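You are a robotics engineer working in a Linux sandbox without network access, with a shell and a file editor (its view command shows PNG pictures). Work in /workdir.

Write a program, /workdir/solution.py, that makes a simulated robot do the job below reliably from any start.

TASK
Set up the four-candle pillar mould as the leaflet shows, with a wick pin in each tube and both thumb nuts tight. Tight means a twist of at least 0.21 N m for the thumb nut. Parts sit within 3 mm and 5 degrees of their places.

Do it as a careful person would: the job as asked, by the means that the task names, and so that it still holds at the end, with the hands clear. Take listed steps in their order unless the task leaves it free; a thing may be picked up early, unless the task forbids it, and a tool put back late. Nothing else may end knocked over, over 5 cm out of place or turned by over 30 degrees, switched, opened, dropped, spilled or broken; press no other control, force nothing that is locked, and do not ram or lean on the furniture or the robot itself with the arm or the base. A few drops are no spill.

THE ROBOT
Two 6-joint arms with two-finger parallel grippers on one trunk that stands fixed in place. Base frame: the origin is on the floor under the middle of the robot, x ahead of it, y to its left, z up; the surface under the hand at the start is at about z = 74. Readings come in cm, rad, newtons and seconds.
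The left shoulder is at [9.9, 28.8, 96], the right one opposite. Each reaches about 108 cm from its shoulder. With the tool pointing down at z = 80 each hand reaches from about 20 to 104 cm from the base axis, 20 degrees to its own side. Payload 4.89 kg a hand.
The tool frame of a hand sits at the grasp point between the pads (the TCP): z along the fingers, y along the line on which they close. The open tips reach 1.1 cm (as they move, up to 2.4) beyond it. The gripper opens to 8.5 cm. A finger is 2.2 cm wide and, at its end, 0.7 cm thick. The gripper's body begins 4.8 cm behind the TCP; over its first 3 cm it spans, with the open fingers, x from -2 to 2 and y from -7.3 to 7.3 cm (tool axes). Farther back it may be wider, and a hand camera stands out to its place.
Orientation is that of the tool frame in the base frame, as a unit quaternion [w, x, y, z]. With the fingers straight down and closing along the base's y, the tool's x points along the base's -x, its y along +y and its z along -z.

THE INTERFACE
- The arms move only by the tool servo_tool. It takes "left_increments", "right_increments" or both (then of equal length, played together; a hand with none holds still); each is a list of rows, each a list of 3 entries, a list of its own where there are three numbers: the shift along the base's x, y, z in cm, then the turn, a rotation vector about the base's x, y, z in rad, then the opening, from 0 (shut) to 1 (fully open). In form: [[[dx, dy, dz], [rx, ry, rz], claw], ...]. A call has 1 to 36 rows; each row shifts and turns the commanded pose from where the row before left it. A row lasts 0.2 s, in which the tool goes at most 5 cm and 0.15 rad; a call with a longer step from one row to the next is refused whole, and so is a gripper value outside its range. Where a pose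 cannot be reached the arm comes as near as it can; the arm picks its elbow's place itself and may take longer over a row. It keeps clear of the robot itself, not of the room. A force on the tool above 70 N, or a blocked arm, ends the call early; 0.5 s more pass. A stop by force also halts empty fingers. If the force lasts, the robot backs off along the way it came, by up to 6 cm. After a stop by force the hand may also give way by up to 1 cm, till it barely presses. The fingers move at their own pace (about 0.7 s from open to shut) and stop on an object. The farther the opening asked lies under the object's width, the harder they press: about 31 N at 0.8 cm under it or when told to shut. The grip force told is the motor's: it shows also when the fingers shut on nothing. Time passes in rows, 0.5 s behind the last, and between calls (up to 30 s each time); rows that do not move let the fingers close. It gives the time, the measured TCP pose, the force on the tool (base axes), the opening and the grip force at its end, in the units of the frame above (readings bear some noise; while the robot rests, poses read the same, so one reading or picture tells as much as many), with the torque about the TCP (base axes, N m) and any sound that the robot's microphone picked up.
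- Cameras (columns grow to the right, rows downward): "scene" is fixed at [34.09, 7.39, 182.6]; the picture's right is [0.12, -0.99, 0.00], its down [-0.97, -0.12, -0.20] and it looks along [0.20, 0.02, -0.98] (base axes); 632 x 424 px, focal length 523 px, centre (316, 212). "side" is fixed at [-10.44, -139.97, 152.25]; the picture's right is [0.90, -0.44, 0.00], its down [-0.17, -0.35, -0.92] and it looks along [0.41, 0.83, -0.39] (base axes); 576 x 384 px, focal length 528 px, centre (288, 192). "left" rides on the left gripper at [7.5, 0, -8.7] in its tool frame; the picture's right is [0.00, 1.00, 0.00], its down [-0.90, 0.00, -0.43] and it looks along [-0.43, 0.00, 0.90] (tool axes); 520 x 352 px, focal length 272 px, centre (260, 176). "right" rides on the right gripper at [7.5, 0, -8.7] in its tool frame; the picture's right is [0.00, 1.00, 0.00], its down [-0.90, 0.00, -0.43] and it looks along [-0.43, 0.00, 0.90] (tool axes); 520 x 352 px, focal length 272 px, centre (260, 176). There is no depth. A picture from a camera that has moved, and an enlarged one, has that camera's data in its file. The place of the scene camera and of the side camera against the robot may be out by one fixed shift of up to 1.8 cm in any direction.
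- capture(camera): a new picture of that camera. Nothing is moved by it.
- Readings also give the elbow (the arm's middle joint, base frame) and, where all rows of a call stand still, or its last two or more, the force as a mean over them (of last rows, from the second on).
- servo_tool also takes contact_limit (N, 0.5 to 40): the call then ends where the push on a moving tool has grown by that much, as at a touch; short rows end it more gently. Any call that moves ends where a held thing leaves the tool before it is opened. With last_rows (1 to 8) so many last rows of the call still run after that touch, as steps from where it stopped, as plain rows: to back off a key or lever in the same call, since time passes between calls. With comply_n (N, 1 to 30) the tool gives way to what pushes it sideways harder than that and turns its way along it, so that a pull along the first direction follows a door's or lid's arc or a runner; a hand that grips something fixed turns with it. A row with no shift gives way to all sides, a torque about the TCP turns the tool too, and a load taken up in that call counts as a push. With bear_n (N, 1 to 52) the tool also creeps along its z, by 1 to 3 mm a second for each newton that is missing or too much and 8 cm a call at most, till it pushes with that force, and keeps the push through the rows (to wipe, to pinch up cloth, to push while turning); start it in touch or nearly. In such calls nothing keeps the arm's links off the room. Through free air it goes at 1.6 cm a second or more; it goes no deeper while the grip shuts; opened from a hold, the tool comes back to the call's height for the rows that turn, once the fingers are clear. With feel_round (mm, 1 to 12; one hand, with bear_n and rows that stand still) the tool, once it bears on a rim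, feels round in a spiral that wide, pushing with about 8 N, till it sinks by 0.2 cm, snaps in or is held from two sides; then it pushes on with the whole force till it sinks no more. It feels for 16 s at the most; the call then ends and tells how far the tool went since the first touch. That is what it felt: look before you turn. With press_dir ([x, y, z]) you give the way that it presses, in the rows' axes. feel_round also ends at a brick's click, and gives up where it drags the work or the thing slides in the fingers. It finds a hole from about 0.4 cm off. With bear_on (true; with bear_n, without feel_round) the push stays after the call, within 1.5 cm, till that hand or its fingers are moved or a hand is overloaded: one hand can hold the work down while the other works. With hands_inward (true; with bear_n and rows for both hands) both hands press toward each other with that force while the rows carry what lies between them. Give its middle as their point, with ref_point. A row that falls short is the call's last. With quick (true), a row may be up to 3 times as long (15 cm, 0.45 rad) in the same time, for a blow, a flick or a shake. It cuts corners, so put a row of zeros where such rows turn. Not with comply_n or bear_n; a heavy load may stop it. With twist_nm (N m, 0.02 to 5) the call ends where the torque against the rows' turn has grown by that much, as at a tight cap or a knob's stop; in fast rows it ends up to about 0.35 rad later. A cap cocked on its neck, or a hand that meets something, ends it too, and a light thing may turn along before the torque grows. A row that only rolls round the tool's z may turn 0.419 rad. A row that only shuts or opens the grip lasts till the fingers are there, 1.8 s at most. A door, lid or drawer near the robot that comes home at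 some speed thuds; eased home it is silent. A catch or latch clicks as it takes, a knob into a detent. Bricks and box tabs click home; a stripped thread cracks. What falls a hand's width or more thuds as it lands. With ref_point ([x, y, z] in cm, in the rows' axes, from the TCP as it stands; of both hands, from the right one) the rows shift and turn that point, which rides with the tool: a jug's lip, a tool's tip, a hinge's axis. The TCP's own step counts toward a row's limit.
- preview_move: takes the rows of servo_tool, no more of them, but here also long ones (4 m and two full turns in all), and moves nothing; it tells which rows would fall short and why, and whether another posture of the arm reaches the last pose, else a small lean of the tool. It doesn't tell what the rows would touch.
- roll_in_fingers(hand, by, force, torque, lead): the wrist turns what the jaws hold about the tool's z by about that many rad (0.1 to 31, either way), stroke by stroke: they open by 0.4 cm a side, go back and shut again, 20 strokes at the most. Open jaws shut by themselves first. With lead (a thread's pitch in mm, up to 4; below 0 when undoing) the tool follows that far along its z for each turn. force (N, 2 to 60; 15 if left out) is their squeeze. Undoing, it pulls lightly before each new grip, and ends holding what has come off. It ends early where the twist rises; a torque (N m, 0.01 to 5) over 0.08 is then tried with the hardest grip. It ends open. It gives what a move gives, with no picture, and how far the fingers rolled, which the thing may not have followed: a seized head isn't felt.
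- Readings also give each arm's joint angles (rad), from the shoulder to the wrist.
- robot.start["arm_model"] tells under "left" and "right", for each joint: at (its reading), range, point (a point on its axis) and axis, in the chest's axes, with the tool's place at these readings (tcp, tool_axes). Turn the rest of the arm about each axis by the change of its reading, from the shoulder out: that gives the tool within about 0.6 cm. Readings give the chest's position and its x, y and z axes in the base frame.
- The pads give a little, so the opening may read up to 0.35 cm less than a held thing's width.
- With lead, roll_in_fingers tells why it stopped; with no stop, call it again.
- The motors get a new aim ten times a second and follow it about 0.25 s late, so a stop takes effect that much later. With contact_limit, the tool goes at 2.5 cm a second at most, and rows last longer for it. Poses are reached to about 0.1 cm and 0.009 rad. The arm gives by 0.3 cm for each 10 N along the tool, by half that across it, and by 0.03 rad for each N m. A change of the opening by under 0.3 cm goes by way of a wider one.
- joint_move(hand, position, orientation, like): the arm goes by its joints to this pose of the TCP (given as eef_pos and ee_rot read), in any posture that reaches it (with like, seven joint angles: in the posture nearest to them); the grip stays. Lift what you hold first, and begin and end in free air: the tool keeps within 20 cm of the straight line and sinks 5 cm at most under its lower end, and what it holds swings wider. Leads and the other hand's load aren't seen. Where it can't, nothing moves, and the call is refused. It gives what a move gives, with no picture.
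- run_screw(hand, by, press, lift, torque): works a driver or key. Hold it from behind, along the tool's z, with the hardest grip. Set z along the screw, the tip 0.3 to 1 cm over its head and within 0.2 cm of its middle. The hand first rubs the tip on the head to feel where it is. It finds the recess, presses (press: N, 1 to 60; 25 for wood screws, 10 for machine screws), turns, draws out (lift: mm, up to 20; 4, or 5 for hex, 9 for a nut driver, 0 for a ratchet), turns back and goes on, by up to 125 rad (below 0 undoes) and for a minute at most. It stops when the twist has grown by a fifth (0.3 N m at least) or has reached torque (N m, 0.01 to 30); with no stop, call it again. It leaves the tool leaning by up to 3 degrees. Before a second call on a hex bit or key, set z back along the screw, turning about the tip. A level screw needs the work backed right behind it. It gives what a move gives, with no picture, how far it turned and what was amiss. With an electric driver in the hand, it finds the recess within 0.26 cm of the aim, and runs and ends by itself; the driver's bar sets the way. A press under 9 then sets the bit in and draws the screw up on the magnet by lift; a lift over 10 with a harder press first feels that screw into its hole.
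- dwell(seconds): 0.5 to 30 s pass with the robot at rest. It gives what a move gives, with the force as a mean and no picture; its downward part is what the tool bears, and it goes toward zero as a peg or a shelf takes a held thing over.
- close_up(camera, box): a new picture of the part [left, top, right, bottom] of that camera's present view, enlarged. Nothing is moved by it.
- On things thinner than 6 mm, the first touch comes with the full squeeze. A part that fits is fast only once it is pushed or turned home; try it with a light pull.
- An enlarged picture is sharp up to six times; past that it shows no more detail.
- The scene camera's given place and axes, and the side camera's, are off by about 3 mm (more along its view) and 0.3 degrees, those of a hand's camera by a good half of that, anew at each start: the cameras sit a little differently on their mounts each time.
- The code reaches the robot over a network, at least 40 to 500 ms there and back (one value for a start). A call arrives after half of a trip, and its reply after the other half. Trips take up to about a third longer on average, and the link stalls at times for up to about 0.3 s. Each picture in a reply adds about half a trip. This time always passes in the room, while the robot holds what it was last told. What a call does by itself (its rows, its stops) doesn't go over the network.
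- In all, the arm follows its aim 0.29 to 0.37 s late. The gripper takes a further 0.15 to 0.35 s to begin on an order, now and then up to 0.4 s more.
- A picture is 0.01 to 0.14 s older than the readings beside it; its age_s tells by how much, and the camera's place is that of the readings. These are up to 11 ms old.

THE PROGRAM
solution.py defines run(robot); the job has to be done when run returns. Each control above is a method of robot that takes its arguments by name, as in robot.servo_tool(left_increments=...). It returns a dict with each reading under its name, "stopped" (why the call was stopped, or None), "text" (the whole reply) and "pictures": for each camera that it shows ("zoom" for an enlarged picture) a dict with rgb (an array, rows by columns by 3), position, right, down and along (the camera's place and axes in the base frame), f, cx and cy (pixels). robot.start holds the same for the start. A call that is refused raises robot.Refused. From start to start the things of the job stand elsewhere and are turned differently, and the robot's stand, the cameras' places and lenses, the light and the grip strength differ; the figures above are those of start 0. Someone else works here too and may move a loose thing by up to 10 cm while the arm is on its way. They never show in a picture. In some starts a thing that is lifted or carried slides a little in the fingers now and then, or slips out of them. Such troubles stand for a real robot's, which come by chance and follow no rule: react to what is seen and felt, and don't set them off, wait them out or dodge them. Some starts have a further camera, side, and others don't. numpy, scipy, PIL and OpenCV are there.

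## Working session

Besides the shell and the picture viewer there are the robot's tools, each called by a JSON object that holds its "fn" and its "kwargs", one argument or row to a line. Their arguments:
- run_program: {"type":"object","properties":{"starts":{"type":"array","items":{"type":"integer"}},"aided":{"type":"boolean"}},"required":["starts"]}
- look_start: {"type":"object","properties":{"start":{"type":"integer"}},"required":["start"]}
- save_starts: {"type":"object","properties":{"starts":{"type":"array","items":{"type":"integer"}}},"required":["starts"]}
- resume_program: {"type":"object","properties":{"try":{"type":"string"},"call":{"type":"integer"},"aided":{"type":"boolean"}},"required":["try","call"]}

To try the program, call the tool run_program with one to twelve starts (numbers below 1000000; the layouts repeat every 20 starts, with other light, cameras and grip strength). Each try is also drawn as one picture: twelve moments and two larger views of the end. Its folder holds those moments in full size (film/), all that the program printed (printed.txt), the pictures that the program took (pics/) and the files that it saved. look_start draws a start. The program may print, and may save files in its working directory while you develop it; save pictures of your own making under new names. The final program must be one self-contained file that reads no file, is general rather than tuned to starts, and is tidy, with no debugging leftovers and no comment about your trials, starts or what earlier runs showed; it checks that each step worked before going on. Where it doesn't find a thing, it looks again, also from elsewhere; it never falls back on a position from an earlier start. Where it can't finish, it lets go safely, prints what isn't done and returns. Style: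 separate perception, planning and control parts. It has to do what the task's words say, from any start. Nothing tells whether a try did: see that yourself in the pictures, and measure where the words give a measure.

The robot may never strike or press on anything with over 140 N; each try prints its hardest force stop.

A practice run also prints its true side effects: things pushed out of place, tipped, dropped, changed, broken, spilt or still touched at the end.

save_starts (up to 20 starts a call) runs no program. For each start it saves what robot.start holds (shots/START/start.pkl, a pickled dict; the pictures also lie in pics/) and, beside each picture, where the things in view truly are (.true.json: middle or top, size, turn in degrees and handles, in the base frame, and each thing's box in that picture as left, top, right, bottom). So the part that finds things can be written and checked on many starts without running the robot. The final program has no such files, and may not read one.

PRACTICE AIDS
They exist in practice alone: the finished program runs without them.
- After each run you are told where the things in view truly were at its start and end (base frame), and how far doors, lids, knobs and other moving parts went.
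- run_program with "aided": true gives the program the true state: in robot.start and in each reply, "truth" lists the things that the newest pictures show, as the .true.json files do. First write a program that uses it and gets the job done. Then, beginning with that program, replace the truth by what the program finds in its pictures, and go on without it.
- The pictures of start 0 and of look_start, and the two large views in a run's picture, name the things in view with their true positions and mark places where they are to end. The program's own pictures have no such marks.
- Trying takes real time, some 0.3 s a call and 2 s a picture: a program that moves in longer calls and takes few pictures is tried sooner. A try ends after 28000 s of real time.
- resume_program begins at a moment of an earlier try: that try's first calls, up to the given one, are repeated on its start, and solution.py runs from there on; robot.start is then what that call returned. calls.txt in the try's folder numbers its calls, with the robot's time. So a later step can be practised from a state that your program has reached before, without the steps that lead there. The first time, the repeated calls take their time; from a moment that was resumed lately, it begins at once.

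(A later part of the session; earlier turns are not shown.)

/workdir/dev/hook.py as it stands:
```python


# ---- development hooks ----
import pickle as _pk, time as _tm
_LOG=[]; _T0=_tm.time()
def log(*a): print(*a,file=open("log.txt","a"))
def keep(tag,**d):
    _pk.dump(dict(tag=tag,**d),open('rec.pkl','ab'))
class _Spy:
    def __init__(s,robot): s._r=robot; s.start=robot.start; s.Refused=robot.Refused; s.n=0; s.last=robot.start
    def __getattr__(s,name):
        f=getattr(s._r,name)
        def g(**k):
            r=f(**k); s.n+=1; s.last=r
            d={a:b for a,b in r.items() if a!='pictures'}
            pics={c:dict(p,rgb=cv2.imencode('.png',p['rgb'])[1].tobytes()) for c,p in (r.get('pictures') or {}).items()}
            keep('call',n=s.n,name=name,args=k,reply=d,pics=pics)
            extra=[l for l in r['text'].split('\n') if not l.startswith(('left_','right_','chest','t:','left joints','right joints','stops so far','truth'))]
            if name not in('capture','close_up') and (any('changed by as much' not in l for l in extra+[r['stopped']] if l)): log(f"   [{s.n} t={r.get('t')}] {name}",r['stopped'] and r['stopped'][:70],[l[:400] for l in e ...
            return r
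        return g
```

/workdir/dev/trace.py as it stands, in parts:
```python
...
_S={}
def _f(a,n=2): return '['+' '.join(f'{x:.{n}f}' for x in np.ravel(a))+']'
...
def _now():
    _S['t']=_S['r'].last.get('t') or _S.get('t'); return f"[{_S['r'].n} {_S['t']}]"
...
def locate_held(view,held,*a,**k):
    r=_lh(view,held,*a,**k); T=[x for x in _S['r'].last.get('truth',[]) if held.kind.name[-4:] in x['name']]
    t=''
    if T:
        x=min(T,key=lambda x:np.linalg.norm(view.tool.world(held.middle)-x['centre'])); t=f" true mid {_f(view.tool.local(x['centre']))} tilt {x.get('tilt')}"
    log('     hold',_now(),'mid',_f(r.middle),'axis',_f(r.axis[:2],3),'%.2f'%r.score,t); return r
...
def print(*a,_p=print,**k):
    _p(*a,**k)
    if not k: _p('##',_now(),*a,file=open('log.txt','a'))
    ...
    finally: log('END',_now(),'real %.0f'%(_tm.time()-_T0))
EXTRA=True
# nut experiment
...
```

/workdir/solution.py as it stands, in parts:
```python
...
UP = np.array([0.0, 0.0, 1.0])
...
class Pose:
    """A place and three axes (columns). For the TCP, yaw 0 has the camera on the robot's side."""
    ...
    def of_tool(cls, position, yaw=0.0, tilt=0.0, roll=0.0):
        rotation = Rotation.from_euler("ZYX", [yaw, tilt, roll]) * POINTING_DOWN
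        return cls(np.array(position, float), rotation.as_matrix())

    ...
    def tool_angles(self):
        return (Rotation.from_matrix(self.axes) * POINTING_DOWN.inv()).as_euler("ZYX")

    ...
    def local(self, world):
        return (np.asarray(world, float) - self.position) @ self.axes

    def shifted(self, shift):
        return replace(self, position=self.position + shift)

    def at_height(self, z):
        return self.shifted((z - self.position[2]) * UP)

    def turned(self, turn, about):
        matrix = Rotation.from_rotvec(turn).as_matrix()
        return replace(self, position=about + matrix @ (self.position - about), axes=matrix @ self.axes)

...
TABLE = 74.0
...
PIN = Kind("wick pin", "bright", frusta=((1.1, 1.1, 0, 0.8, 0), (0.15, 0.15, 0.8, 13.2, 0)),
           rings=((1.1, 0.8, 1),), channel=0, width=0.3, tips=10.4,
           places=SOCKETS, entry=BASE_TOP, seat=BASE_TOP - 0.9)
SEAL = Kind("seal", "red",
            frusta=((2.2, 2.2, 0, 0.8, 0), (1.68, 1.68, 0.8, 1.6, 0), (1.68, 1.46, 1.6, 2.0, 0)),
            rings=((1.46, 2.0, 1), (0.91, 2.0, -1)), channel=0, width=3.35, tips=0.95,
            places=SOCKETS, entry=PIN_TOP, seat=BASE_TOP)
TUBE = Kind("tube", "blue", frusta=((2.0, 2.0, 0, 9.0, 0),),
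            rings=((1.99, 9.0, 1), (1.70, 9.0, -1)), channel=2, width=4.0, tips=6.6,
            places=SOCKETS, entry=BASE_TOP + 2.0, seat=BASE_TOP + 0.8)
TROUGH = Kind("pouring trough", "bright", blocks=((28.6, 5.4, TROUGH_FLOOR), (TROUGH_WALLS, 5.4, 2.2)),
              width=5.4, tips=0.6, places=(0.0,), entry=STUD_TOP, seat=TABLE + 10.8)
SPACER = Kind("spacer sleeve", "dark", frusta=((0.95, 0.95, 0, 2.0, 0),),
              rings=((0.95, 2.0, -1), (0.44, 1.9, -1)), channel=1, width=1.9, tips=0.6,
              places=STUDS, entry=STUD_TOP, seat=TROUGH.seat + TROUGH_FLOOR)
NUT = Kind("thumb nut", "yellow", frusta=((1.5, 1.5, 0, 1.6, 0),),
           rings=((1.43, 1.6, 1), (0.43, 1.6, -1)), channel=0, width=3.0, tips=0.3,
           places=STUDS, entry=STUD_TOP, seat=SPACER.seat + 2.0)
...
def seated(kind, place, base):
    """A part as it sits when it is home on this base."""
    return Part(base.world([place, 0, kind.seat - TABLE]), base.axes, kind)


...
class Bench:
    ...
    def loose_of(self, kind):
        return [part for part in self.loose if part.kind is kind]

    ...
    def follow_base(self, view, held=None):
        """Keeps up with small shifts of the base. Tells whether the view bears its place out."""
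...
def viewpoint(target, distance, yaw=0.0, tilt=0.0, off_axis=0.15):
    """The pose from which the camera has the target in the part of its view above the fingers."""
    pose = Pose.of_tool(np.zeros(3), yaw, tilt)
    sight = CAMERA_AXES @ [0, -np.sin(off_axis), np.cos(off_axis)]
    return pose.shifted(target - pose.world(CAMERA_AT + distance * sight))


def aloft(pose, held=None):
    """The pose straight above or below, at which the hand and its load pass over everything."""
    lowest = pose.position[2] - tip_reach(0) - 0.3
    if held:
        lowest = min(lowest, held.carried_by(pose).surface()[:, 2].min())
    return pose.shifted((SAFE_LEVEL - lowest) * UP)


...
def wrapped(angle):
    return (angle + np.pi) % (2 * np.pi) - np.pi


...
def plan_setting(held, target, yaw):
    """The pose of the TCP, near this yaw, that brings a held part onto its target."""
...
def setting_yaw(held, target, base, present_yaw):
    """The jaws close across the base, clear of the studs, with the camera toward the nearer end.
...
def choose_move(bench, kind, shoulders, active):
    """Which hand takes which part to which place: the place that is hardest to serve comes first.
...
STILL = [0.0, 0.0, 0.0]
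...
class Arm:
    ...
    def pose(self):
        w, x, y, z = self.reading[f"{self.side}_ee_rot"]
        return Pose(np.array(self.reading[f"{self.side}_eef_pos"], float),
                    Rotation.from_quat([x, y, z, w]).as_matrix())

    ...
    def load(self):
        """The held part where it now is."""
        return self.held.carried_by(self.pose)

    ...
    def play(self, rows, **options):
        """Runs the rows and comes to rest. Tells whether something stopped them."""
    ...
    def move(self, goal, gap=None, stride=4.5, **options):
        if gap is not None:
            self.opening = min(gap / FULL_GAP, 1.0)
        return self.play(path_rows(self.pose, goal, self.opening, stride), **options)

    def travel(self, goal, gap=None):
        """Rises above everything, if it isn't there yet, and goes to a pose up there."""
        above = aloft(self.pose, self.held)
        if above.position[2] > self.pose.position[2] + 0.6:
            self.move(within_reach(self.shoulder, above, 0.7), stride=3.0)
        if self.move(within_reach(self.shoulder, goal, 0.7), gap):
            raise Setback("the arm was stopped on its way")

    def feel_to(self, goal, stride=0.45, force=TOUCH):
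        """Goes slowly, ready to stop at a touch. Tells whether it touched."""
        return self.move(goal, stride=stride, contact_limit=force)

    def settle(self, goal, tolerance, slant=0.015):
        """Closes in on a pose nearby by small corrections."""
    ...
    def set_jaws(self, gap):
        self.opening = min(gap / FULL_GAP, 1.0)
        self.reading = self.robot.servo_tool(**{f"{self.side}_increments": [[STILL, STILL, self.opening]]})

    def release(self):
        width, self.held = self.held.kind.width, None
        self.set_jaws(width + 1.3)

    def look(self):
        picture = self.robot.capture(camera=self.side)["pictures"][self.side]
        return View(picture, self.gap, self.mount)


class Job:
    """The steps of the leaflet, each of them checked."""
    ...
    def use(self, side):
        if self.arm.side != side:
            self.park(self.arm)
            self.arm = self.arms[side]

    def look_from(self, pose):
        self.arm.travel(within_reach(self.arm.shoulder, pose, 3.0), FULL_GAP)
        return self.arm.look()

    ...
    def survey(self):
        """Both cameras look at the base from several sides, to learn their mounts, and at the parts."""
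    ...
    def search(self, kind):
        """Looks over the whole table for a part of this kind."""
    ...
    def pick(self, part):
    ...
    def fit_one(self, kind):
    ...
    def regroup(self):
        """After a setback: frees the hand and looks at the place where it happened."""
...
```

View /workdir/dev/m.png

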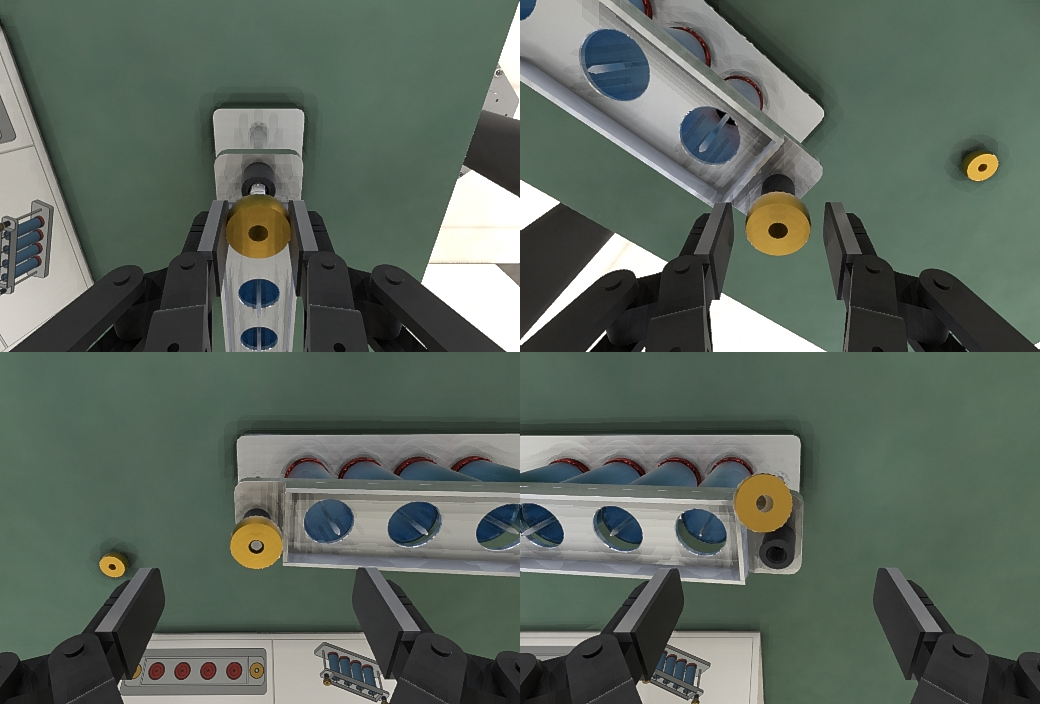

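```bash
cd /workdir/dev; python3 - <<'E'
import re
s=open('trace.py').read()
s=s[:s.index('EXTRA=True')]+'EXTRA=False\n'
open('trace.py','w').write(s)
E
cat > exp.py <<'E'
def _F(a): return _f(a.reading[a.side+'_ft_force'],1)+_f(a.reading[a.side+'_wrist_torque'])
def _foot(j): return _f(j.bench.base.local(j.arm.load.position)+[0,0,74])
def _tail(a): return [l[:260] for l in a.reading['text'].split('\n') if not l.startswith(('left','right_','chest','t:','truth','right joints'))]
def _take(j,kind,side=None):
    for _ in range(3):
        try:
            sh={s:a.shoulder for s,a in j.arms.items() if side in(None,s)}
            spare,s,part,place=choose_move(j.bench,kind,sh,j.arm.side); j.use(s); j.pick(part)
            if kind is TROUGH:
                h=j.arm.held; j.arm.held=h.turned(-wrapped(2*h.heading)/2*UP,h.position)
            return place
        except Setback as e: print(e); j.arm.held=None; j.search(kind)
def _rebase(j):
    a=j.arm; a.travel(aloft(Pose.of_tool(j.bench.base.position+[9,0,0]),a.held).shifted(4*UP)); j.bench.follow_base(a.look(),a.held)
def _entry(j,kind,place,yaw,o,turn=0):
    a=j.arm; b=j.bench
    def at(z):
        t=seated(kind,place,b.base).at_height(z).shifted(b.base.axes@np.r_[o,0])
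        return plan_setting(a.held,t.turned(turn*UP,t.position),yaw)
    a.travel(aloft(at(kind.entry),a.held)); a.feel_to(at(kind.entry+0.5)); b.follow_base(a.look(),a.held)
    a.settle(at(kind.entry+0.4),0.06,0.005 if kind is TROUGH else 0.015)
    t=a.feel_to(at(kind.entry-0.9),0.15,3)
    log('ENTRY',kind.name,o,turn,'touch',t,_foot(j),'hd %.4f'%(wrapped(2*(a.load.heading-b.base.heading))/2),_F(a),_now())
    return at,t
def _round(j,w=4,n=5):
    a=j.arm; t0=a.reading['t']
    a.reading=j.robot.servo_tool(**{a.side+'_increments':[[STILL,STILL,0]]*2},bear_n=n,feel_round=w)
    log('   ROUND',_foot(j),_F(a),'%.1f s'%(a.reading['t']-t0),_tail(a))
def _out(j):
    a=j.arm; t=a.move(aloft(a.pose,a.held),stride=0.5,contact_limit=6)
    if t: log('   stuck on the way out',_foot(j),_F(a)); a.move(aloft(a.pose,a.held),stride=0.5,comply_n=2)
def expA(j):
    place=_take(j,SPACER,'right'); a=j.arm; place=-12.8
    yaw=setting_yaw(a.held,seated(SPACER,place,j.bench.base),j.bench.base,0)
    for i,o in enumerate([(0,0),(.1,0),(-.1,0),(0,.1),(0,-.1),(.2,0),(-.2,0),(0,.2),(0,-.2),(.25,.25),(-.25,-.25),(0,0)]):
        at,t=_entry(j,SPACER,place,yaw,o)
        if i==0: a.look(); j.robot.close_up(camera='right',box=[200,130,320,260])
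        if t and a.load.position[2]>SPACER.entry-0.5: _round(j,4,4 if i%2 else 8)
        else:
            if i%2: t=a.move(at(85.9),stride=0.3,contact_limit=5,comply_n=1)
            else: t=a.feel_to(at(85.9),0.3)
            log('   DOWN',i%2,t,_foot(j),_F(a),_tail(a))
        _out(j)
def expC(j):
    _take(j,TROUGH); a=j.arm
    yaw=setting_yaw(a.held,seated(TROUGH,0,j.bench.base),j.bench.base,a.pose.tool_angles[0])
    a.travel(aloft(a.pose,a.held)); v=a.look(); r=locate_held(v,a.held,0.05); log('prior',_f(a.held.position,3),'fit',_f(r.position,3),'%.4f'%(r.heading-a.held.heading))
    for i,(o,turn) in enumerate([((0,0),0),((.1,0),0),((-.1,0),0),((0,.1),0),((0,-.1),0),((0,0),.01),((0,0),-.01),((.2,0),0),((0,-.2),0),((-.15,.15),.008),((0,0),0)]):
        at,t=_entry(j,TROUGH,0.0,yaw,o,turn)
        if t and a.load.position[2]>TROUGH.entry-0.5: _round(j,4,4 if i%2 else 8); log('      hd %.4f'%(wrapped(2*(a.load.heading-j.bench.base.heading))/2))
        else:
            if i%2: t=a.move(at(85.0),stride=0.3,contact_limit=5,comply_n=1)
            else: t=a.feel_to(at(85.0),0.3)
            log('   DOWN',i%2,t,_foot(j),_F(a),'hd %.4f'%(wrapped(2*(a.load.heading-j.bench.base.heading))/2),_tail(a))
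        _out(j); _rebase(j)
def _spin(a,angle,dz=0,**o):
    n=int(np.ceil(abs(angle)/0.4)); ax=a.pose.axis
    return a.play([[[0,0,dz/n],(ax*angle/n).tolist(),a.opening]]*n,**o)
def expB(j):
    _take(j,NUT,'right'); a=j.arm; place=-12.8
    def pull():
        z=a.pose.position[2]; t=a.move(a.pose.shifted(0.5*UP),stride=0.1,contact_limit=3); log('   PULL',t,_foot(j),_F(a)); return t
    for i,o in enumerate([(0,0),(0,0),(.12,0),(-.12,0),(0,.12),(0,-.12),(.25,0),(0,0)]):
        at,t=_entry(j,NUT,place,1.9,o)
        if i==0: a.look(); j.robot.close_up(camera='right',box=[200,130,320,260])
        if a.load.position[2]>NUT.entry-0.2: _round(j,4,4)
        if i==0 and not pull(): a.feel_to(at(NUT.entry-0.9),0.15,3); log('   again',_foot(j),_F(a))
        parts=(1,1,1,1) if i<2 else (4,)
        for x in parts:
            _spin(a,x,bear_n=4); log('   SPIN',x,_foot(j),_F(a),_tail(a))
            if i==1 and not pull(): a.feel_to(a.pose.shifted(-0.8*UP),0.15,3)
        fast=pull()
        _spin(a,-4.8,0.1); log('   BACK',_foot(j),_F(a),_tail(a))
        if pull():
            log('still fast'); h=a.held; a.held=None
            a.reading=j.robot.roll_in_fingers(hand=a.side,by=-12,lead=-1.25); log(_tail(a)); a.held=h; a.set_jaws(0)
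        _out(j)
def _views(j,where):
    for yaw,tilt in ((0,0.1),(1.4,0.3),(-1.4,0.3)):
        j.look_from(viewpoint(np.r_[where[:2],TABLE+2],38,yaw,tilt))
def expD(j):
    b=j.bench
    for _ in range(3):
        try: j.fit_one(PIN)
        except Setback as e: print(e); j.regroup()
    for kind,over,tilt in ((PIN,1,0.3),(SEAL,0,1.2),(SEAL,1,0.3),(TUBE,0,0.6),(TUBE,1,0.1),(SPACER,0,1.2),(NUT,0,1.2),(SPACER,1,0.3),(NUT,1,0.3)):
        try:
            if not b.loose_of(kind): continue
            _take(j,kind); a=j.arm
            where=b.base.position+[-1.5,np.random.uniform(-9,9),0] if over else a.pose.position
            a.travel(aloft(Pose.of_tool(where,0,0),a.held)); a.move(aloft(Pose.of_tool(where,0,0,tilt if a.side=='right' else -tilt),a.held).shifted(2*UP*(tilt>0.5)))
            a.release(); log('DROP',kind.name,_f(where),_now(),_tail(a)); _views(j,where)
            log([(x['centre'],x.get('tilt'),x.get('yaw')) for x in _S['r'].last.get('truth',[]) if kind.name[-4:] in x['name']])
        except Setback as e: print(e); j.arm.held=None
def _work(j):
    j.survey(); x=j.robot.start['right_eef_pos'][0]
    {58.6:expA,54.2:expB,55.8:expC,54.5:expD}[min((58.6,54.2,55.8,54.5),key=lambda k:abs(k-x))](j)
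Job.work=_work
E
cat > mk.sh <<'E'
#!/bin/bash
# mk.sh exp | dev | final
cd /workdir
case $1 in
 exp) cat dev/src/[a-e]_*.py dev/hook.py dev/trace.py dev/exp.py > solution.py;;
 dev) cat dev/src/[a-e]_*.py dev/hook.py dev/trace.py > solution.py;;
 final) cat dev/src/[a-e]_*.py > solution.py;;
esac
python3 -c "import ast;ast.parse(open('solution.py').read())"; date
E
./mk.sh exp; python3 -m pyflakes ../solution.py 2>&1 | head
```

```text
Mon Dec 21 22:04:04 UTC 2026
python3.13: No module named pyflakes
```

{"fn": "run_program", "kwargs": {
  "starts": [6,4,0,3],
  "aided": true
}}

```text
start 6: the program ran to its end; ended at 367 s after 127 calls; force stops 0; side effects: gang sleeve is still touched; picture: runs/015_start6/film.png
truly, at the start (base frame, cm): wick pin middle [57.3, 30.1, 80.6], turned -52.0 degrees; mould seal middle [74.0, 20.3, 75.0], turned -19.0 degrees; mould tube middle [59.9, -25.6, 78.5], turned 76.0 degrees; wick pin middle [61.8, 12.6, 80.6], turned -103.0 degrees; mould seal middle [64.7, 25.6, 75.0], turned 17.0 degrees; mould tube middle [57.1, -4.5, 78.5], turned 139.0 degrees; wick pin middle [52.6, 20.8, 80.6], turned -87.0 degrees; mould seal middle [60.3, 38.5, 75.0], turned 31.0 degrees; mould tube middle [68.5, -30.2, 78.5], turned 7.0 degrees; wick pin middle [55.8, 14.3, 80.6], turned -69.0 degrees; mould seal middle [49.6, 7.7, 75.0], turned -65.0 degrees; mould tube middle [62.9, -53.0, 78.5], turned -55.0 degrees; pouring trough middle [81.8, -9.1, 75.1], turned 104.0 degrees; spacer sleeve middle [50.4, -20.6, 75.0], turned 73.0 degrees; spacer sleeve middle [56.0, 8.0, 75.0], turned 56.0 degrees; thumb nut middle [54.9, -13.1, 74.8], turned 76.0 degrees
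truly, at the end (base frame, cm): wick pin middle [57.3, 30.1, 80.6], turned -52.0 degrees; mould seal middle [74.0, 20.3, 75.0], turned -19.0 degrees; mould tube middle [59.9, -25.6, 78.5], turned 76.0 degrees; wick pin middle [61.8, 12.6, 80.6], turned -103.0 degrees; mould seal middle [64.7, 25.6, 75.0], turned 17.0 degrees; mould tube middle [57.1, -4.5, 78.5], turned 139.0 degrees; wick pin middle [52.6, 20.8, 80.6], turned -87.0 degrees; mould seal middle [60.3, 38.5, 75.0], turned 31.0 degrees; mould tube middle [68.5, -30.2, 78.5], turned 7.0 degrees; wick pin middle [55.8, 14.3, 80.6], turned -69.0 degrees; mould seal middle [49.6, 7.7, 75.0], turned -65.0 degrees; mould tube middle [62.9, -53.0, 78.5], turned -55.0 degrees; pouring trough middle [81.8, -9.1, 75.1], turned 104.0 degrees; spacer sleeve middle [67.6, -19.3, 91.8], turned 164.0 degrees; spacer sleeve middle [56.0, 8.0, 75.0], turned 56.0 degrees; thumb nut middle [54.9, -13.1, 74.8], turned 76.0 degrees

start 4: the program ran to its end; ended at 298 s after 128 calls; force stops 0; side effects: gang nut is still touched; picture: runs/015_start4/film.png
truly, at the start (base frame, cm): wick pin middle [65.9, 25.8, 80.6], turned -95.0 degrees; mould seal middle [71.3, 33.5, 75.0], turned -10.0 degrees; mould tube middle [62.4, -31.8, 78.5], turned 17.0 degrees; wick pin middle [54.8, 15.1, 80.6], turned -118.0 degrees; mould seal middle [61.6, 8.2, 75.0], turned -3.0 degrees; mould tube middle [83.6, -40.9, 78.5], turned -154.0 degrees; wick pin middle [62.9, 16.0, 80.6], turned -53.0 degrees; mould seal middle [58.6, 39.1, 75.0], turned -113.0 degrees; mould tube middle [58.5, -53.0, 78.5], turned 111.0 degrees; wick pin middle [68.1, 12.8, 80.6], turned -89.0 degrees; mould seal middle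 [76.9, 18.6, 75.0], turned 8.0 degrees; mould tube middle [88.2, -25.1, 78.5], turned 67.0 degrees; pouring trough middle [88.0, -3.6, 75.1], turned 92.0 degrees; spacer sleeve middle [62.4, -13.7, 75.0], turned -70.0 degrees; spacer sleeve middle [61.3, -0.7, 75.0], turned 68.0 degrees; thumb nut middle [59.2, -22.2, 74.8], turned 26.0 degrees
truly, at the end (base frame, cm): wick pin middle [65.9, 25.8, 80.6], turned -95.0 degrees; mould seal middle [71.3, 33.5, 75.0], turned -10.0 degrees; mould tube middle [62.4, -31.8, 78.5], turned 17.0 degrees; wick pin middle [54.8, 15.1, 80.6], turned -118.0 degrees; mould seal middle [61.6, 8.2, 75.0], turned -3.0 degrees; mould tube middle [83.6, -40.9, 78.5], turned -154.0 degrees; wick pin middle [62.9, 16.0, 80.6], turned -53.0 degrees; mould seal middle [58.6, 39.1, 75.0], turned -113.0 degrees; mould tube middle [58.5, -53.0, 78.5], turned 111.0 degrees; wick pin middle [68.1, 12.8, 80.6], turned -89.0 degrees; mould seal middle [76.9, 18.6, 75.0], turned 8.0 degrees; mould tube middle [88.2, -25.1, 78.5], turned 67.0 degrees; pouring trough middle [88.0, -3.6, 75.1], turned 92.0 degrees; spacer sleeve middle [62.4, -13.7, 75.0], turned -70.0 degrees; spacer sleeve middle [61.3, -0.7, 75.0], turned 68.0 degrees; thumb nut middle [59.2, -22.2, 74.8], turned 26.0 degrees

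start 0: the program ran to its end; ended at 392 s after 144 calls; force stops 0; side effects: gang trough is still touched; picture: runs/015_start0/film.png
truly, at the start (base frame, cm): wick pin middle [46.1, 34.1, 80.6], turned -97.0 degrees; mould seal middle [67.7, 25.4, 75.0], turned -130.0 degrees; mould tube middle [50.9, 3.9, 78.5], turned -105.0 degrees; wick pin middle [53.8, 29.8, 80.6], turned -86.0 degrees; mould seal middle [64.0, 44.8, 75.0], turned -116.0 degrees; mould tube middle [51.1, -7.4, 78.5], turned -176.0 degrees; wick pin middle [58.3, 32.7, 80.6], turned -76.0 degrees; mould seal middle [50.5, 14.8, 75.0], turned 167.0 degrees; mould tube middle [53.9, -36.8, 78.5], turned -24.0 degrees; wick pin middle [54.2, 23.5, 80.6], turned -106.0 degrees; mould seal middle [79.4, 34.1, 75.0], turned -16.0 degrees; mould tube middle [50.0, -24.1, 78.5], turned -130.0 degrees; pouring trough middle [74.9, -5.8, 75.1], turned -102.0 degrees; spacer sleeve middle [61.0, -30.3, 75.0], turned 26.0 degrees; spacer sleeve middle [63.1, -41.6, 75.0], turned 20.0 degrees; thumb nut middle [50.4, -16.3, 74.8], turned 101.0 degrees
truly, at the end (base frame, cm): wick pin middle [46.1, 34.1, 80.6], turned -97.0 degrees; mould seal middle [67.7, 25.4, 75.0], turned -130.0 degrees; mould tube middle [50.9, 3.9, 78.5], turned -105.0 degrees; wick pin middle [53.8, 29.8, 80.6], turned -86.0 degrees; mould seal middle [64.0, 44.8, 75.0], turned -116.0 degrees; mould tube middle [51.1, -7.4, 78.5], turned -176.0 degrees; wick pin middle [58.3, 32.7, 80.6], turned -76.0 degrees; mould seal middle [50.5, 14.8, 75.0], turned 167.0 degrees; mould tube middle [53.9, -36.8, 78.5], turned -24.0 degrees; wick pin middle [54.2, 23.5, 80.6], turned -106.0 degrees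; mould seal middle [79.4, 34.1, 75.0], turned -16.0 degrees; mould tube middle [50.0, -24.1, 78.5], turned -130.0 degrees; pouring trough middle [72.1, 4.1, 95.6], turned -180.0 degrees; spacer sleeve middle [61.0, -30.3, 75.0], turned 26.0 degrees; spacer sleeve middle [63.1, -41.6, 75.0], turned 20.0 degrees; thumb nut middle [50.4, -16.3, 74.8], turned 101.0 degrees

start 3: the program ran to its end; ended at 497 s after 216 calls; force stops 0; side effects: gang nut was dropped, not set down; gang tube was dropped, not set down; gang tube was dropped, not set down; gang nut was dropped, not set down; picture: runs/015_start3/film.png
truly, at the start (base frame, cm): wick pin middle [50.5, 28.0, 80.6], turned -108.0 degrees; mould seal middle [73.0, 38.5, 75.0], turned -33.0 degrees; mould tube middle [55.6, -7.1, 78.5], turned -127.0 degrees; wick pin middle [49.7, 22.7, 80.6], turned -114.0 degrees; mould seal middle [64.0, 20.9, 75.0], turned 112.0 degrees; mould tube middle [52.8, -36.4, 78.5], turned -160.0 degrees; wick pin middle [60.0, 14.5, 80.6], turned -102.0 degrees; mould seal middle [84.6, 16.9, 75.0], turned 82.0 degrees; mould tube middle [57.7, -24.2, 78.5], turned 87.0 degrees; wick pin middle [60.1, 3.4, 80.6], turned -105.0 degrees; mould seal middle [53.5, 8.0, 75.0], turned -86.0 degrees; mould tube middle [81.5, -24.6, 78.5], turned -46.0 degrees; pouring trough middle [81.7, -3.9, 75.1], turned -72.0 degrees; spacer sleeve middle [69.2, -32.8, 75.0], turned 175.0 degrees; spacer sleeve middle [51.7, -49.0, 75.0], turned 34.0 degrees; thumb nut middle [50.4, -20.2, 74.8], turned 174.0 degrees
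truly, at the end (base frame, cm): wick pin middle [68.0, -14.1, 81.3], turned -146.0 degrees; mould seal middle [73.0, 38.5, 75.0], turned -33.0 degrees; mould tube middle [55.6, -7.1, 78.5], turned -127.0 degrees; wick pin middle [68.0, -8.7, 81.3], turned -129.0 degrees; mould seal middle [64.6, 42.5, 75.0], turned -111.0 degrees; mould tube middle [52.8, -35.7, 78.5], turned -164.0 degrees; wick pin middle [68.0, -3.3, 81.3], turned -100.0 degrees; mould seal middle [84.6, 16.9, 75.0], turned 82.0 degrees; mould tube middle [65.6, 5.2, 77.6], turned 7.0 degrees; wick pin middle [60.3, 3.4, 80.6], turned -109.0 degrees; mould seal middle [65.8, -7.9, 76.6], turned -77.0 degrees; mould tube middle [81.5, -24.6, 78.5], turned -46.0 degrees; pouring trough middle [81.7, -3.9, 75.1], turned -72.0 degrees; spacer sleeve middle [66.2, -0.3, 76.6], turned -111.0 degrees; spacer sleeve middle [51.7, -49.0, 75.0], turned 34.0 degrees; thumb nut middle [68.3, -5.1, 76.4], turned 165.0 degrees
the wick pin slipped out of the fingers
```

```bash
cd /workdir; for s in 6 4; do grep -v "touch \[\|^   \[" runs/015_start$s/log.txt | cut -c1-330; echo; done
```

```text
[22 None] survey [67.96 -5.98 74.00] [4, 4, 4, 1, 2, 2] ['[0.072 0.074 0.122 0.000 -0.001 0.002]', '[0.258 0.137 -0.305 0.005 0.002 0.000]']
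[23 51.5] PICK spacer sleeve right [50.3 -20.7 74.0] 0.61
     got gap 1.87 N 24.9 held [-0.00 0.00 3.05] yaw 0
     base [33 51.5] True [-0.03 0.05] -0.0009 1.00
ENTRY spacer sleeve (0, 0) 0 touch True [-12.88 -0.03 88.85] hd -0.0043 [-0.2 -0.9 0.0][-0.02 0.03 0.01] [35 81.9]
   ROUND [-12.88 -0.04 81.17] [-0.5 0.2 -0.2][-0.02 -0.02 -0.02] 11.5 s ['the right tool went since the first touch: [0.0, 0.04, 0.0]', 'stopped in row 2 (right hand): it sank and bears again, or is held from two sides; the commanded pose is now the measured one']
ENTRY spacer sleeve (0.1, 0) 0 touch True [-12.86 -0.02 88.83] hd 0.0067 [0.6 0.0 -0.4][-0.04 0.01 -0.02] [45 107.8]
   ROUND [-12.90 -0.06 81.33] [-1.4 -0.5 -0.5][0.00 -0.01 -0.02] 14.2 s ['the right tool went since the first touch: [0.03, -0.03, -5.9]']
ENTRY spacer sleeve (-0.1, 0) 0 touch True [-12.84 -0.02 88.10] hd 0.0071 [0.2 -1.2 0.6][-0.01 -0.01 0.04] [52 136.4]
   DOWN 0 True [-12.85 -0.06 87.24] [-0.8 -0.2 0.6][-0.02 0.00 0.01] ["stopped in row 7 (right hand): the force on the tool changed by as much as was asked; the commanded pose now lies on the row's line, as far along as the tool got"]
ENTRY spacer sleeve (0, 0.1) 0 touch True [-12.87 0.05 88.87] hd -0.0020 [0.6 -0.5 0.4][-0.02 0.00 -0.01] [63 154.7]
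   ROUND [-12.93 -0.00 82.80] [1.3 0.2 1.3][0.01 -0.03 -0.02] 9.6 s ['the right tool went since the first touch: [0.1, -0.06, -6.07]']
ENTRY spacer sleeve (0, -0.1) 0 touch True [-12.79 -0.10 88.89] hd -0.0011 [-0.5 -2.2 0.4][-0.03 0.00 0.00] [70 176.8]
   ROUND [-12.90 -0.08 81.19] [0.5 -0.3 0.7][0.02 0.00 -0.01] 6.9 s ['the right tool went since the first touch: [-0.04, -0.09, -7.68]', 'stopped in row 2 (right hand): it sank and bears again, or is held from two sides; the commanded pose is now the measured one']
ENTRY spacer sleeve (0.2, 0) 0 touch True [-12.73 -0.04 88.92] hd 0.0086 [-0.2 -2.3 0.8][-0.07 -0.01 0.02] [77 196.9]
   ROUND [-12.83 -0.06 83.69] [0.8 -2.8 0.5][-0.07 0.02 0.02] 10.3 s ['the right tool went since the first touch: [0.09, -0.26, -5.25]']
     base [82 196.9] True [-0.07 0.09] -0.0069 1.00
ENTRY spacer sleeve (-0.2, 0) 0 touch True [-12.96 0.00 88.85] hd 0.0099 [1.2 1.7 -0.3][0.07 -0.01 -0.04] [86 222.5]
   ROUND [-12.97 -0.03 81.19] [-1.4 2.1 8.0][0.44 -0.12 -0.04] 12.7 s []
     base [91 222.5] True [-0.02 -0.16] -0.0042 1.00
ENTRY spacer sleeve (0, 0.2) 0 touch True [-12.83 0.07 88.93] hd 0.0112 [0.6 -0.4 0.5][-0.07 -0.02 -0.02] [93 248.2]
   ROUND [-12.94 0.01 83.10] [-0.4 -0.4 -1.2][-0.01 0.03 -0.01] 10.0 s ['the right tool went since the first touch: [0.09, -0.14, -5.79]']
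ENTRY spacer sleeve (0, -0.2) 0 touch True [-12.83 -0.20 88.95] hd 0.0195 [-0.5 -0.4 1.0][-0.01 0.02 -0.02] [99 268.9]
   ROUND [-12.91 -0.06 81.17] [-0.5 -0.6 0.9][0.04 -0.05 0.00] 9.1 s ['the right tool went since the first touch: [-0.14, -0.09, -7.77]', 'stopped in row 2 (right hand): it sank and bears again, or is held from two sides; the commanded pose is now the measured one']
ENTRY spacer sleeve (0.25, 0.25) 0 touch True [-12.50 0.31 89.05] hd 0.0168 [-0.8 0.2 0.1][0.01 0.01 0.00] [110 296.3]
   ROUND [-12.87 -0.03 82.98] [-0.3 0.0 -0.3][-0.04 0.01 0.01] 12.7 s ['the right tool went since the first touch: [0.31, -0.37, -6.06]']
ENTRY spacer sleeve (-0.25, -0.25) 0 touch True [-13.05 -0.23 89.04] hd 0.0088 [-0.3 -0.4 0.6][0.02 0.03 0.02] [117 321.0]
   ROUND [-13.18 -0.12 81.18] [0.3 0.0 1.0][-0.02 0.02 -0.02] 12.9 s ['the right tool went since the first touch: [-0.11, -0.13, -7.84]', 'stopped in row 2 (right hand): it sank and bears again, or is held from two sides; the commanded pose is now the measured one']
     base [122 321.0] False [0.00 0.00] 0.0000 1.00
ENTRY spacer sleeve (0, 0) 0 touch True [-12.70 0.02 89.07] hd 0.0117 [-0.1 -0.6 0.7][-0.01 -0.04 -0.03] [125 348.0]
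   ROUND [-13.22 -0.00 82.92] [0.3 0.9 0.0][0.02 0.04 0.00] 14.0 s ['the right tool went since the first touch: [0.03, -0.5, -6.13]']
END [127 367.0] real 689

[22 None] survey [72.95 -5.98 74.00] [4, 4, 4, 1, 2, 2] ['[-0.187 -0.066 0.107 -0.001 0.002 0.001]', '[0.177 0.027 -0.251 -0.002 -0.004 0.001]']
[23 54.4] PICK thumb nut right [68.9 -44.7 74.0] 1.00
     got gap 2.9 N 34.6 held [0.10 0.00 2.62] yaw 0
ENTRY thumb nut (0, 0) 0 touch True [-12.84 0.04 88.62] hd 0.3236 [-0.4 -2.1 -4.0][0.01 0.05 -0.04] [34 84.1]
   PULL False [-12.73 -0.07 89.30] [0.5 0.2 -0.9][-0.03 0.00 -0.03]
   again [-12.87 0.09 88.63] [0.4 0.2 0.6][0.05 -0.01 0.02]
   SPIN 1 [-12.87 0.13 88.59] [1.0 -0.9 2.2][0.03 0.00 -0.01] []
   SPIN 1 [-12.89 0.14 88.57] [2.8 -4.0 2.1][0.06 -0.01 0.02] []
   SPIN 1 [-12.91 0.11 88.56] [-0.1 -6.4 3.5][0.02 0.02 0.02] []
   SPIN 1 [-12.89 0.09 88.52] [-3.0 -5.2 3.1][0.00 0.03 0.07] []
   PULL True [-12.90 0.05 88.51] [-0.5 -3.1 0.1][-0.02 -0.03 -0.01]
   BACK [-12.84 0.11 88.64] [-2.3 -1.5 0.0][0.00 0.04 0.02] []
   PULL False [-12.81 0.01 89.13] [-0.2 0.0 0.2][-0.01 0.01 -0.03]
     base [49 89.6] True [-0.14 -0.01] -0.0098 1.00
ENTRY thumb nut (0, 0) 0 touch True [-12.87 -0.02 88.59] hd 0.3407 [-1.4 0.5 -1.4][-0.04 -0.10 0.00] [52 119.0]
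   SPIN 1 [-12.85 0.01 88.58] [-0.3 0.1 3.4][0.00 0.05 0.03] []
   PULL True [-12.85 0.01 88.58] [0.4 0.7 -0.2][0.02 -0.02 -0.03]
   SPIN 1 [-12.83 0.05 88.57] [3.2 -1.7 3.2][-0.01 0.08 0.04] []
   PULL True [-12.85 0.14 88.56] [-0.8 0.1 -0.8][0.04 0.07 -0.01]
   SPIN 1 [-12.84 0.12 88.55] [-2.8 -3.6 2.3][0.02 -0.04 0.03] []
   PULL True [-12.84 0.10 88.55] [-1.8 -2.9 -0.1][0.03 -0.01 -0.02]
   SPIN 1 [-12.85 0.05 88.54] [-3.3 -5.1 3.9][0.02 0.09 0.01] []
   PULL True [-12.86 0.02 88.53] [0.8 -0.2 -0.4][-0.01 -0.02 -0.04]
   PULL True [-12.86 0.00 88.53] [-2.7 -2.4 1.0][-0.01 0.00 0.01]
   BACK [-12.86 0.01 88.60] [0.0 -0.3 0.4][-0.03 -0.01 0.00] []
   PULL False [-12.90 0.00 89.09] [-0.2 0.7 -0.3][-0.02 0.00 -0.03]
ENTRY thumb nut (0.12, 0) 0 touch True [-12.82 0.02 88.61] hd 0.3371 [-1.7 -0.7 -1.6][0.04 -0.06 -0.01] [69 153.1]
   SPIN 4 [-12.79 -0.00 88.52] [-2.9 -7.3 4.3][-0.03 0.07 0.02] []
   PULL True [-12.79 -0.01 88.52] [-0.5 -3.6 0.5][0.06 -0.01 -0.04]
   BACK [-12.71 -0.10 88.67] [-1.7 -2.2 -0.7][-0.04 0.03 -0.02] []
   PULL False [-12.67 -0.11 89.15] [-0.2 0.5 -0.6][-0.01 -0.03 0.01]
     base [77 153.1] True [-0.04 0.09] 0.0003 1.00
ENTRY thumb nut (-0.12, 0) 0 touch True [-12.88 -0.02 88.61] hd 0.3396 [-1.3 2.7 -3.5][0.05 -0.08 -0.01] [79 176.4]
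   SPIN 4 [-12.85 -0.04 88.51] [-2.3 -4.2 4.7][-0.17 -0.13 0.03] []
   PULL True [-12.85 -0.03 88.51] [-0.8 -0.2 0.3][-0.01 -0.01 0.04]
   BACK [-12.86 -0.09 88.68] [-0.7 0.5 -0.2][0.00 0.05 0.01] []
   PULL False [-12.88 -0.16 89.14] [0.4 -0.2 -0.8][-0.01 0.04 -0.04]
ENTRY thumb nut (0, 0.12) 0 touch True [-12.81 0.01 88.81] hd 0.3389 [1.5 -0.4 0.4][0.03 -0.03 0.00] [88 198.2]
   SPIN 4 [-12.79 0.19 88.54] [-3.0 -5.4 3.2][-0.01 0.09 0.06] []
   PULL True [-12.79 0.20 88.54] [-2.2 -4.1 1.1][-0.03 -0.03 0.01]
   BACK [-12.76 0.11 88.63] [0.4 -4.7 -1.7][-0.08 -0.01 0.00] []
   PULL False [-12.66 0.04 89.08] [0.3 0.2 -0.7][0.03 0.00 -0.05]
     base [96 198.2] True [-0.09 0.04] -0.0082 1.00
ENTRY thumb nut (0, -0.12) 0 touch True [-12.82 -0.01 88.58] hd 0.3472 [-2.0 -0.5 -1.0][-0.05 -0.04 -0.05] [100 224.6]
   SPIN 4 [-12.80 -0.01 88.48] [-2.7 -3.9 3.8][-0.12 0.18 0.01] []
   PULL True [-12.80 -0.01 88.48] [-2.3 -4.3 0.3][0.00 0.04 0.00]
   BACK [-12.79 -0.16 88.67] [-0.8 -1.7 -0.3][0.02 0.01 0.01] []
   PULL False [-12.75 -0.11 89.08] [0.5 -0.4 -1.6][0.00 -0.01 0.04]
ENTRY thumb nut (0.25, 0) 0 touch True [-12.53 0.08 88.98] hd 0.3446 [-0.2 -1.1 -0.3][0.01 0.01 0.00] [111 249.1]
   ROUND [-12.84 -0.04 88.57] [1.4 0.4 0.3][-0.06 0.08 0.01] 9.1 s ['the right tool went since the first touch: [0.11, -0.32, -0.42]', 'stopped in row 2 (right hand): it sank and bears again, or is held from two sides; the commanded pose is now the measured one']
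   SPIN 4 [-12.82 -0.05 88.49] [0.0 -3.9 2.7][0.11 0.16 0.04] []
   PULL True [-12.82 -0.04 88.49] [2.1 -2.5 -0.6][-0.04 0.01 0.05]
   BACK [-12.84 0.01 88.66] [-1.3 -0.6 -0.5][0.00 0.04 0.04] []
   PULL False [-12.85 -0.06 89.11] [0.2 0.6 -1.2][0.03 -0.03 -0.05]
     base [120 249.1] True [-0.06 -0.01] -0.0059 1.00
ENTRY thumb nut (0, 0) 0 touch True [-12.89 -0.04 88.57] hd 0.3550 [0.2 0.2 0.0][0.10 0.01 0.01] [123 283.6]
   SPIN 4 [-12.82 -0.03 88.49] [-0.3 -5.8 4.3][-0.04 0.20 0.00] []
   PULL True [-12.83 -0.04 88.49] [1.9 -2.8 0.4][-0.01 0.03 0.02]
   BACK [-12.82 -0.06 88.58] [-2.9 -2.3 -0.6][-0.05 0.08 0.01] []
   PULL False [-12.80 -0.05 89.11] [0.4 -0.3 -0.8][0.03 -0.02 0.01]
END [128 297.6] real 528
```

```bash
cd /workdir; for s in 0 3; do grep -v "touch \[\|^   \[\|hold" runs/015_start$s/log.txt | cut -c1-300; echo; done
```

```text
[22 None] survey [63.11 4.01 74.00] [4, 4, 4, 1, 2, 2] ['[0.046 0.156 0.114 0.002 -0.001 -0.000]', '[-0.106 0.068 0.013 0.003 0.003 0.002]']
[22 None] PICK pouring trough left [75.0 -5.8 74.0] 0.82
     got gap 5.42 N 30.7 held [-0.01 0.00 2.63] yaw 78
prior [-0.010 0.000 2.630] fit [-0.007 0.034 2.647] 6.2792
     base [34 None] False [0.00 0.00] 0.0000 0.00
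ENTRY pouring trough (0, 0) 0 touch False [-0.02 0.01 88.21] hd -0.0024 [-1.6 0.7 -2.9][-0.03 0.09 -0.06] [35 79.7]
   DOWN 0 False [0.03 0.01 85.06] [-2.7 0.2 -1.4][-0.01 0.06 0.01] hd -0.0009 []
     base [42 79.7] False [0.00 0.00] 0.0000 1.00
ENTRY pouring trough (0.1, 0) 0 touch True [0.09 0.00 88.80] hd 0.0030 [0.0 -1.5 -1.5][0.03 0.03 0.05] [43 100.8]
   ROUND [-0.03 0.14 82.80] [-0.8 0.7 -2.8][0.01 -0.04 0.00] 8.9 s ['the left tool went since the first touch: [-0.12, -0.06, -5.94]']
      hd -0.0027
     base [50 100.8] False [0.00 0.00] 0.0000 1.00
ENTRY pouring trough (-0.1, 0) 0 touch True [-0.05 0.00 88.75] hd 0.0054 [-1.0 1.3 -3.4][-0.05 0.01 0.12] [56 135.0]
   ROUND [0.09 0.11 80.82] [-0.9 -0.4 -3.2][0.00 -0.03 0.03] 9.7 s ['the left tool went since the first touch: [-0.13, 0.0, -7.29]']
      hd -0.0072
     base [63 135.0] False [0.00 0.00] 0.0000 1.00
ENTRY pouring trough (0, 0.1) 0 touch False [0.03 0.06 88.20] hd -0.0015 [0.3 -0.4 -2.2][0.00 0.00 0.01] [67 169.0]
   DOWN 1 False [0.03 0.04 84.98] [-0.5 -0.1 -2.7][-0.03 0.05 0.05] hd -0.0015 []
     base [74 169.0] False [0.00 0.00] 0.0000 1.00
ENTRY pouring trough (0, -0.1) 0 touch True [0.07 -0.03 88.88] hd 0.0001 [-0.8 0.2 -2.3][-0.02 0.03 -0.02] [75 190.0]
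   ROUND [0.05 0.12 80.88] [0.6 -0.1 -3.4][0.01 0.00 -0.08] 8.6 s ['the left tool went since the first touch: [-0.11, 0.01, -7.91]']
      hd 0.0029
     base [82 190.0] False [0.00 0.00] 0.0000 1.00
ENTRY pouring trough (0, 0) 0.01 touch True [-0.03 -0.01 88.68] hd 0.0043 [-0.1 0.5 -2.4][0.03 -0.04 0.00] [87 223.3]
   ROUND [0.02 0.11 83.24] [1.4 -0.5 -3.0][-0.07 -0.04 0.14] 8.8 s ['the left tool went since the first touch: [-0.13, 0.04, -5.34]']
      hd 0.0043
     base [94 223.3] False [0.00 0.00] 0.0000 1.00
ENTRY pouring trough (0, 0) -0.01 touch False [-0.01 -0.00 88.14] hd -0.0021 [-2.2 2.4 -2.0][0.10 0.04 0.20] [96 252.6]
   DOWN 0 True [-0.00 0.04 86.98] [-0.5 0.3 -3.3][-0.04 0.05 0.08] hd -0.0036 ["stopped in row 7 (left hand): the force on the tool changed by as much as was asked; the commanded pose now lies on the row's line, as far along as the tool got"]
     base [103 254.7] False [0.00 0.00] 0.0000 1.00
ENTRY pouring trough (0.2, 0) 0 touch True [0.16 0.03 89.10] hd -0.0002 [0.3 0.1 -3.0][-0.04 -0.01 -0.03] [106 273.4]
   ROUND [-0.00 0.05 83.10] [-0.2 0.3 -3.1][-0.06 -0.02 -0.06] 10.0 s ['the left tool went since the first touch: [0.0, -0.17, -5.87]']
      hd -0.0002
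     base [113 273.4] False [0.00 0.00] 0.0000 1.00
ENTRY pouring trough (0, -0.2) 0 touch True [-0.01 -0.16 89.11] hd 0.0015 [-0.3 -0.7 -2.7][-0.06 0.03 -0.03] [114 301.0]
   ROUND [-0.05 0.12 81.09] [-0.4 0.4 -3.1][0.04 0.04 0.04] 8.8 s ['the left tool went since the first touch: [-0.3, 0.03, -7.98]']
      hd -0.0069
     base [121 301.0] False [0.00 0.00] 0.0000 0.97
ENTRY pouring trough (-0.15, 0.15) 0.008 touch True [-0.04 0.12 88.91] hd 0.0054 [-0.9 0.7 -3.1][0.11 0.01 -0.09] [127 335.1]
   ROUND [-0.03 0.11 82.29] [-0.2 -0.3 -3.1][0.03 0.00 -0.12] 12.8 s []
      hd 0.0054
     base [134 335.1] False [0.00 0.00] 0.0000 1.00
ENTRY pouring trough (0, 0) 0 touch True [-0.01 0.03 89.14] hd 0.0006 [-0.5 0.4 -2.1][-0.01 0.00 0.01] [140 372.7]
   ROUND [0.03 0.20 81.15] [-0.7 -0.3 -2.1][0.02 0.00 0.00] 10.0 s ['the left tool went since the first touch: [-0.13, 0.01, -6.37]']
      hd 0.0006
END [144 372.7] real 827

[22 None] survey [68.00 -5.96 74.00] [4, 4, 4, 1, 2, 2] ['[0.012 0.043 -0.219 -0.005 0.001 0.000]', '[0.010 0.000 0.203 0.001 0.002 0.001]']
[22 None] PICK wick pin left [49.7 22.8 74.0] 1.00
     got gap 0.27 N 33.1 held [0.07 0.00 12.81] yaw -0
     IN [38 83.9] -2.7 foot [-2.73 0.02 74.68]
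[43 94.2] PICK wick pin right [50.5 28.1 74.0] 0.96
     got gap 0.29 N 32.9 held [0.06 0.00 12.90] yaw 0
     IN [58 131.0] -8.1 foot [-8.15 0.01 74.69]
[62 131.0] PICK wick pin right [60.0 14.5 74.0] 1.00
     got gap 0.32 N 32.8 held [-0.13 0.00 12.87] yaw 0
     IN [77 173.0] 2.7 foot [2.77 0.01 74.72]
[81 173.0] PICK wick pin right [60.1 3.5 74.0] 0.94
     got gap 0.27 N 32.4 held [0.06 0.00 12.93] yaw -0
## [88 194.5] the wick pin slipped out of the fingers
[88 194.5] PICK seal right [64.0 21.0 74.0] 0.93
     got gap 3.35 N 38.4 held [-0.01 0.00 3.40] yaw -0
DROP seal [63.96 21.01 77.40] [98 219.1] ['heard: thud']
[([73.0, 38.5, 75.0], 0, -33.0), ([64.6, 42.5, 75.0], 180, -111.0), ([84.6, 16.9, 75.0], 0, 82.0), ([53.5, 8.0, 75.0], 0, -86.0)]
[104 219.1] PICK seal right [53.4 8.1 74.0] 0.95
     got gap 3.29 N 37.3 held [0.04 0.00 3.33] yaw -0
DROP seal [66.48 -7.66 74.00] [114 253.8] ['heard: thud']
[([73.0, 38.5, 75.0], 0, -33.0), ([64.6, 42.5, 75.0], 180, -111.0), ([84.6, 16.9, 75.0], 0, 82.0), ([65.8, -7.9, 76.6], 0, -77.0)]
[120 253.8] PICK tube right [52.8 -36.3 74.0] 0.97
     got gap 4.0 N 38.2 held [-0.02 0.00 8.94] yaw -0
DROP tube [52.71 -36.29 82.94] [129 288.7] ['heard: thud']
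[([55.6, -7.1, 78.5], 0, -127.0), ([52.8, -35.7, 78.5], 0, -164.0), ([57.7, -24.2, 78.5], 0, 87.0), ([81.5, -24.6, 78.5], 0, -46.0)]
[135 288.7] PICK tube right [57.7 -24.2 74.0] 0.94
     got gap 3.99 N 37.4 held [0.06 0.00 8.96] yaw -0
DROP tube [66.48 -2.45 74.00] [145 326.4] ['heard: thud']
[([55.6, -7.1, 78.5], 0, -127.0), ([52.8, -35.7, 78.5], 0, -164.0), ([65.6, 5.2, 77.6], 90, 5.0), ([81.5, -24.6, 78.5], 0, -46.0)]
[151 326.4] PICK spacer sleeve right [69.2 -32.8 74.0] 0.78
     got gap 1.91 N 38.1 held [0.02 0.00 3.10] yaw 0
DROP spacer sleeve [69.25 -32.80 77.10] [161 364.6] ['heard: thud']
[([68.6, -30.9, 75.0], 0, 83.0), ([51.7, -49.0, 75.0], 0, 34.0)]
[167 364.6] PICK thumb nut right [62.7 -43.1 74.0] 0.99
     got gap 2.92 N 37.5 held [-0.07 0.00 2.74] yaw 0
DROP thumb nut [62.66 -43.13 76.74] [178 405.5] ['heard: thud']
[([50.4, -20.2, 74.8], 0, 174.0)]
[184 405.5] PICK spacer sleeve right [68.6 -30.8 74.0] 0.81
     got gap 1.88 N 38.3 held [-0.07 0.00 2.96] yaw -0
DROP spacer sleeve [66.48 -3.11 74.00] [194 446.2] ['heard: thud']
[([66.2, -0.3, 76.6], 180, -111.0), ([51.7, -49.0, 75.0], 0, 34.0)]
[200 446.2] PICK thumb nut right [50.4 -20.1 74.0] 0.96
     got gap 2.96 N 38.3 held [-0.05 0.00 2.61] yaw 0
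DROP thumb nut [66.48 -8.68 74.00] [210 485.4] ['heard: thud']
[([68.3, -5.1, 76.4], 180, 165.0)]
END [216 485.4] real 712
```

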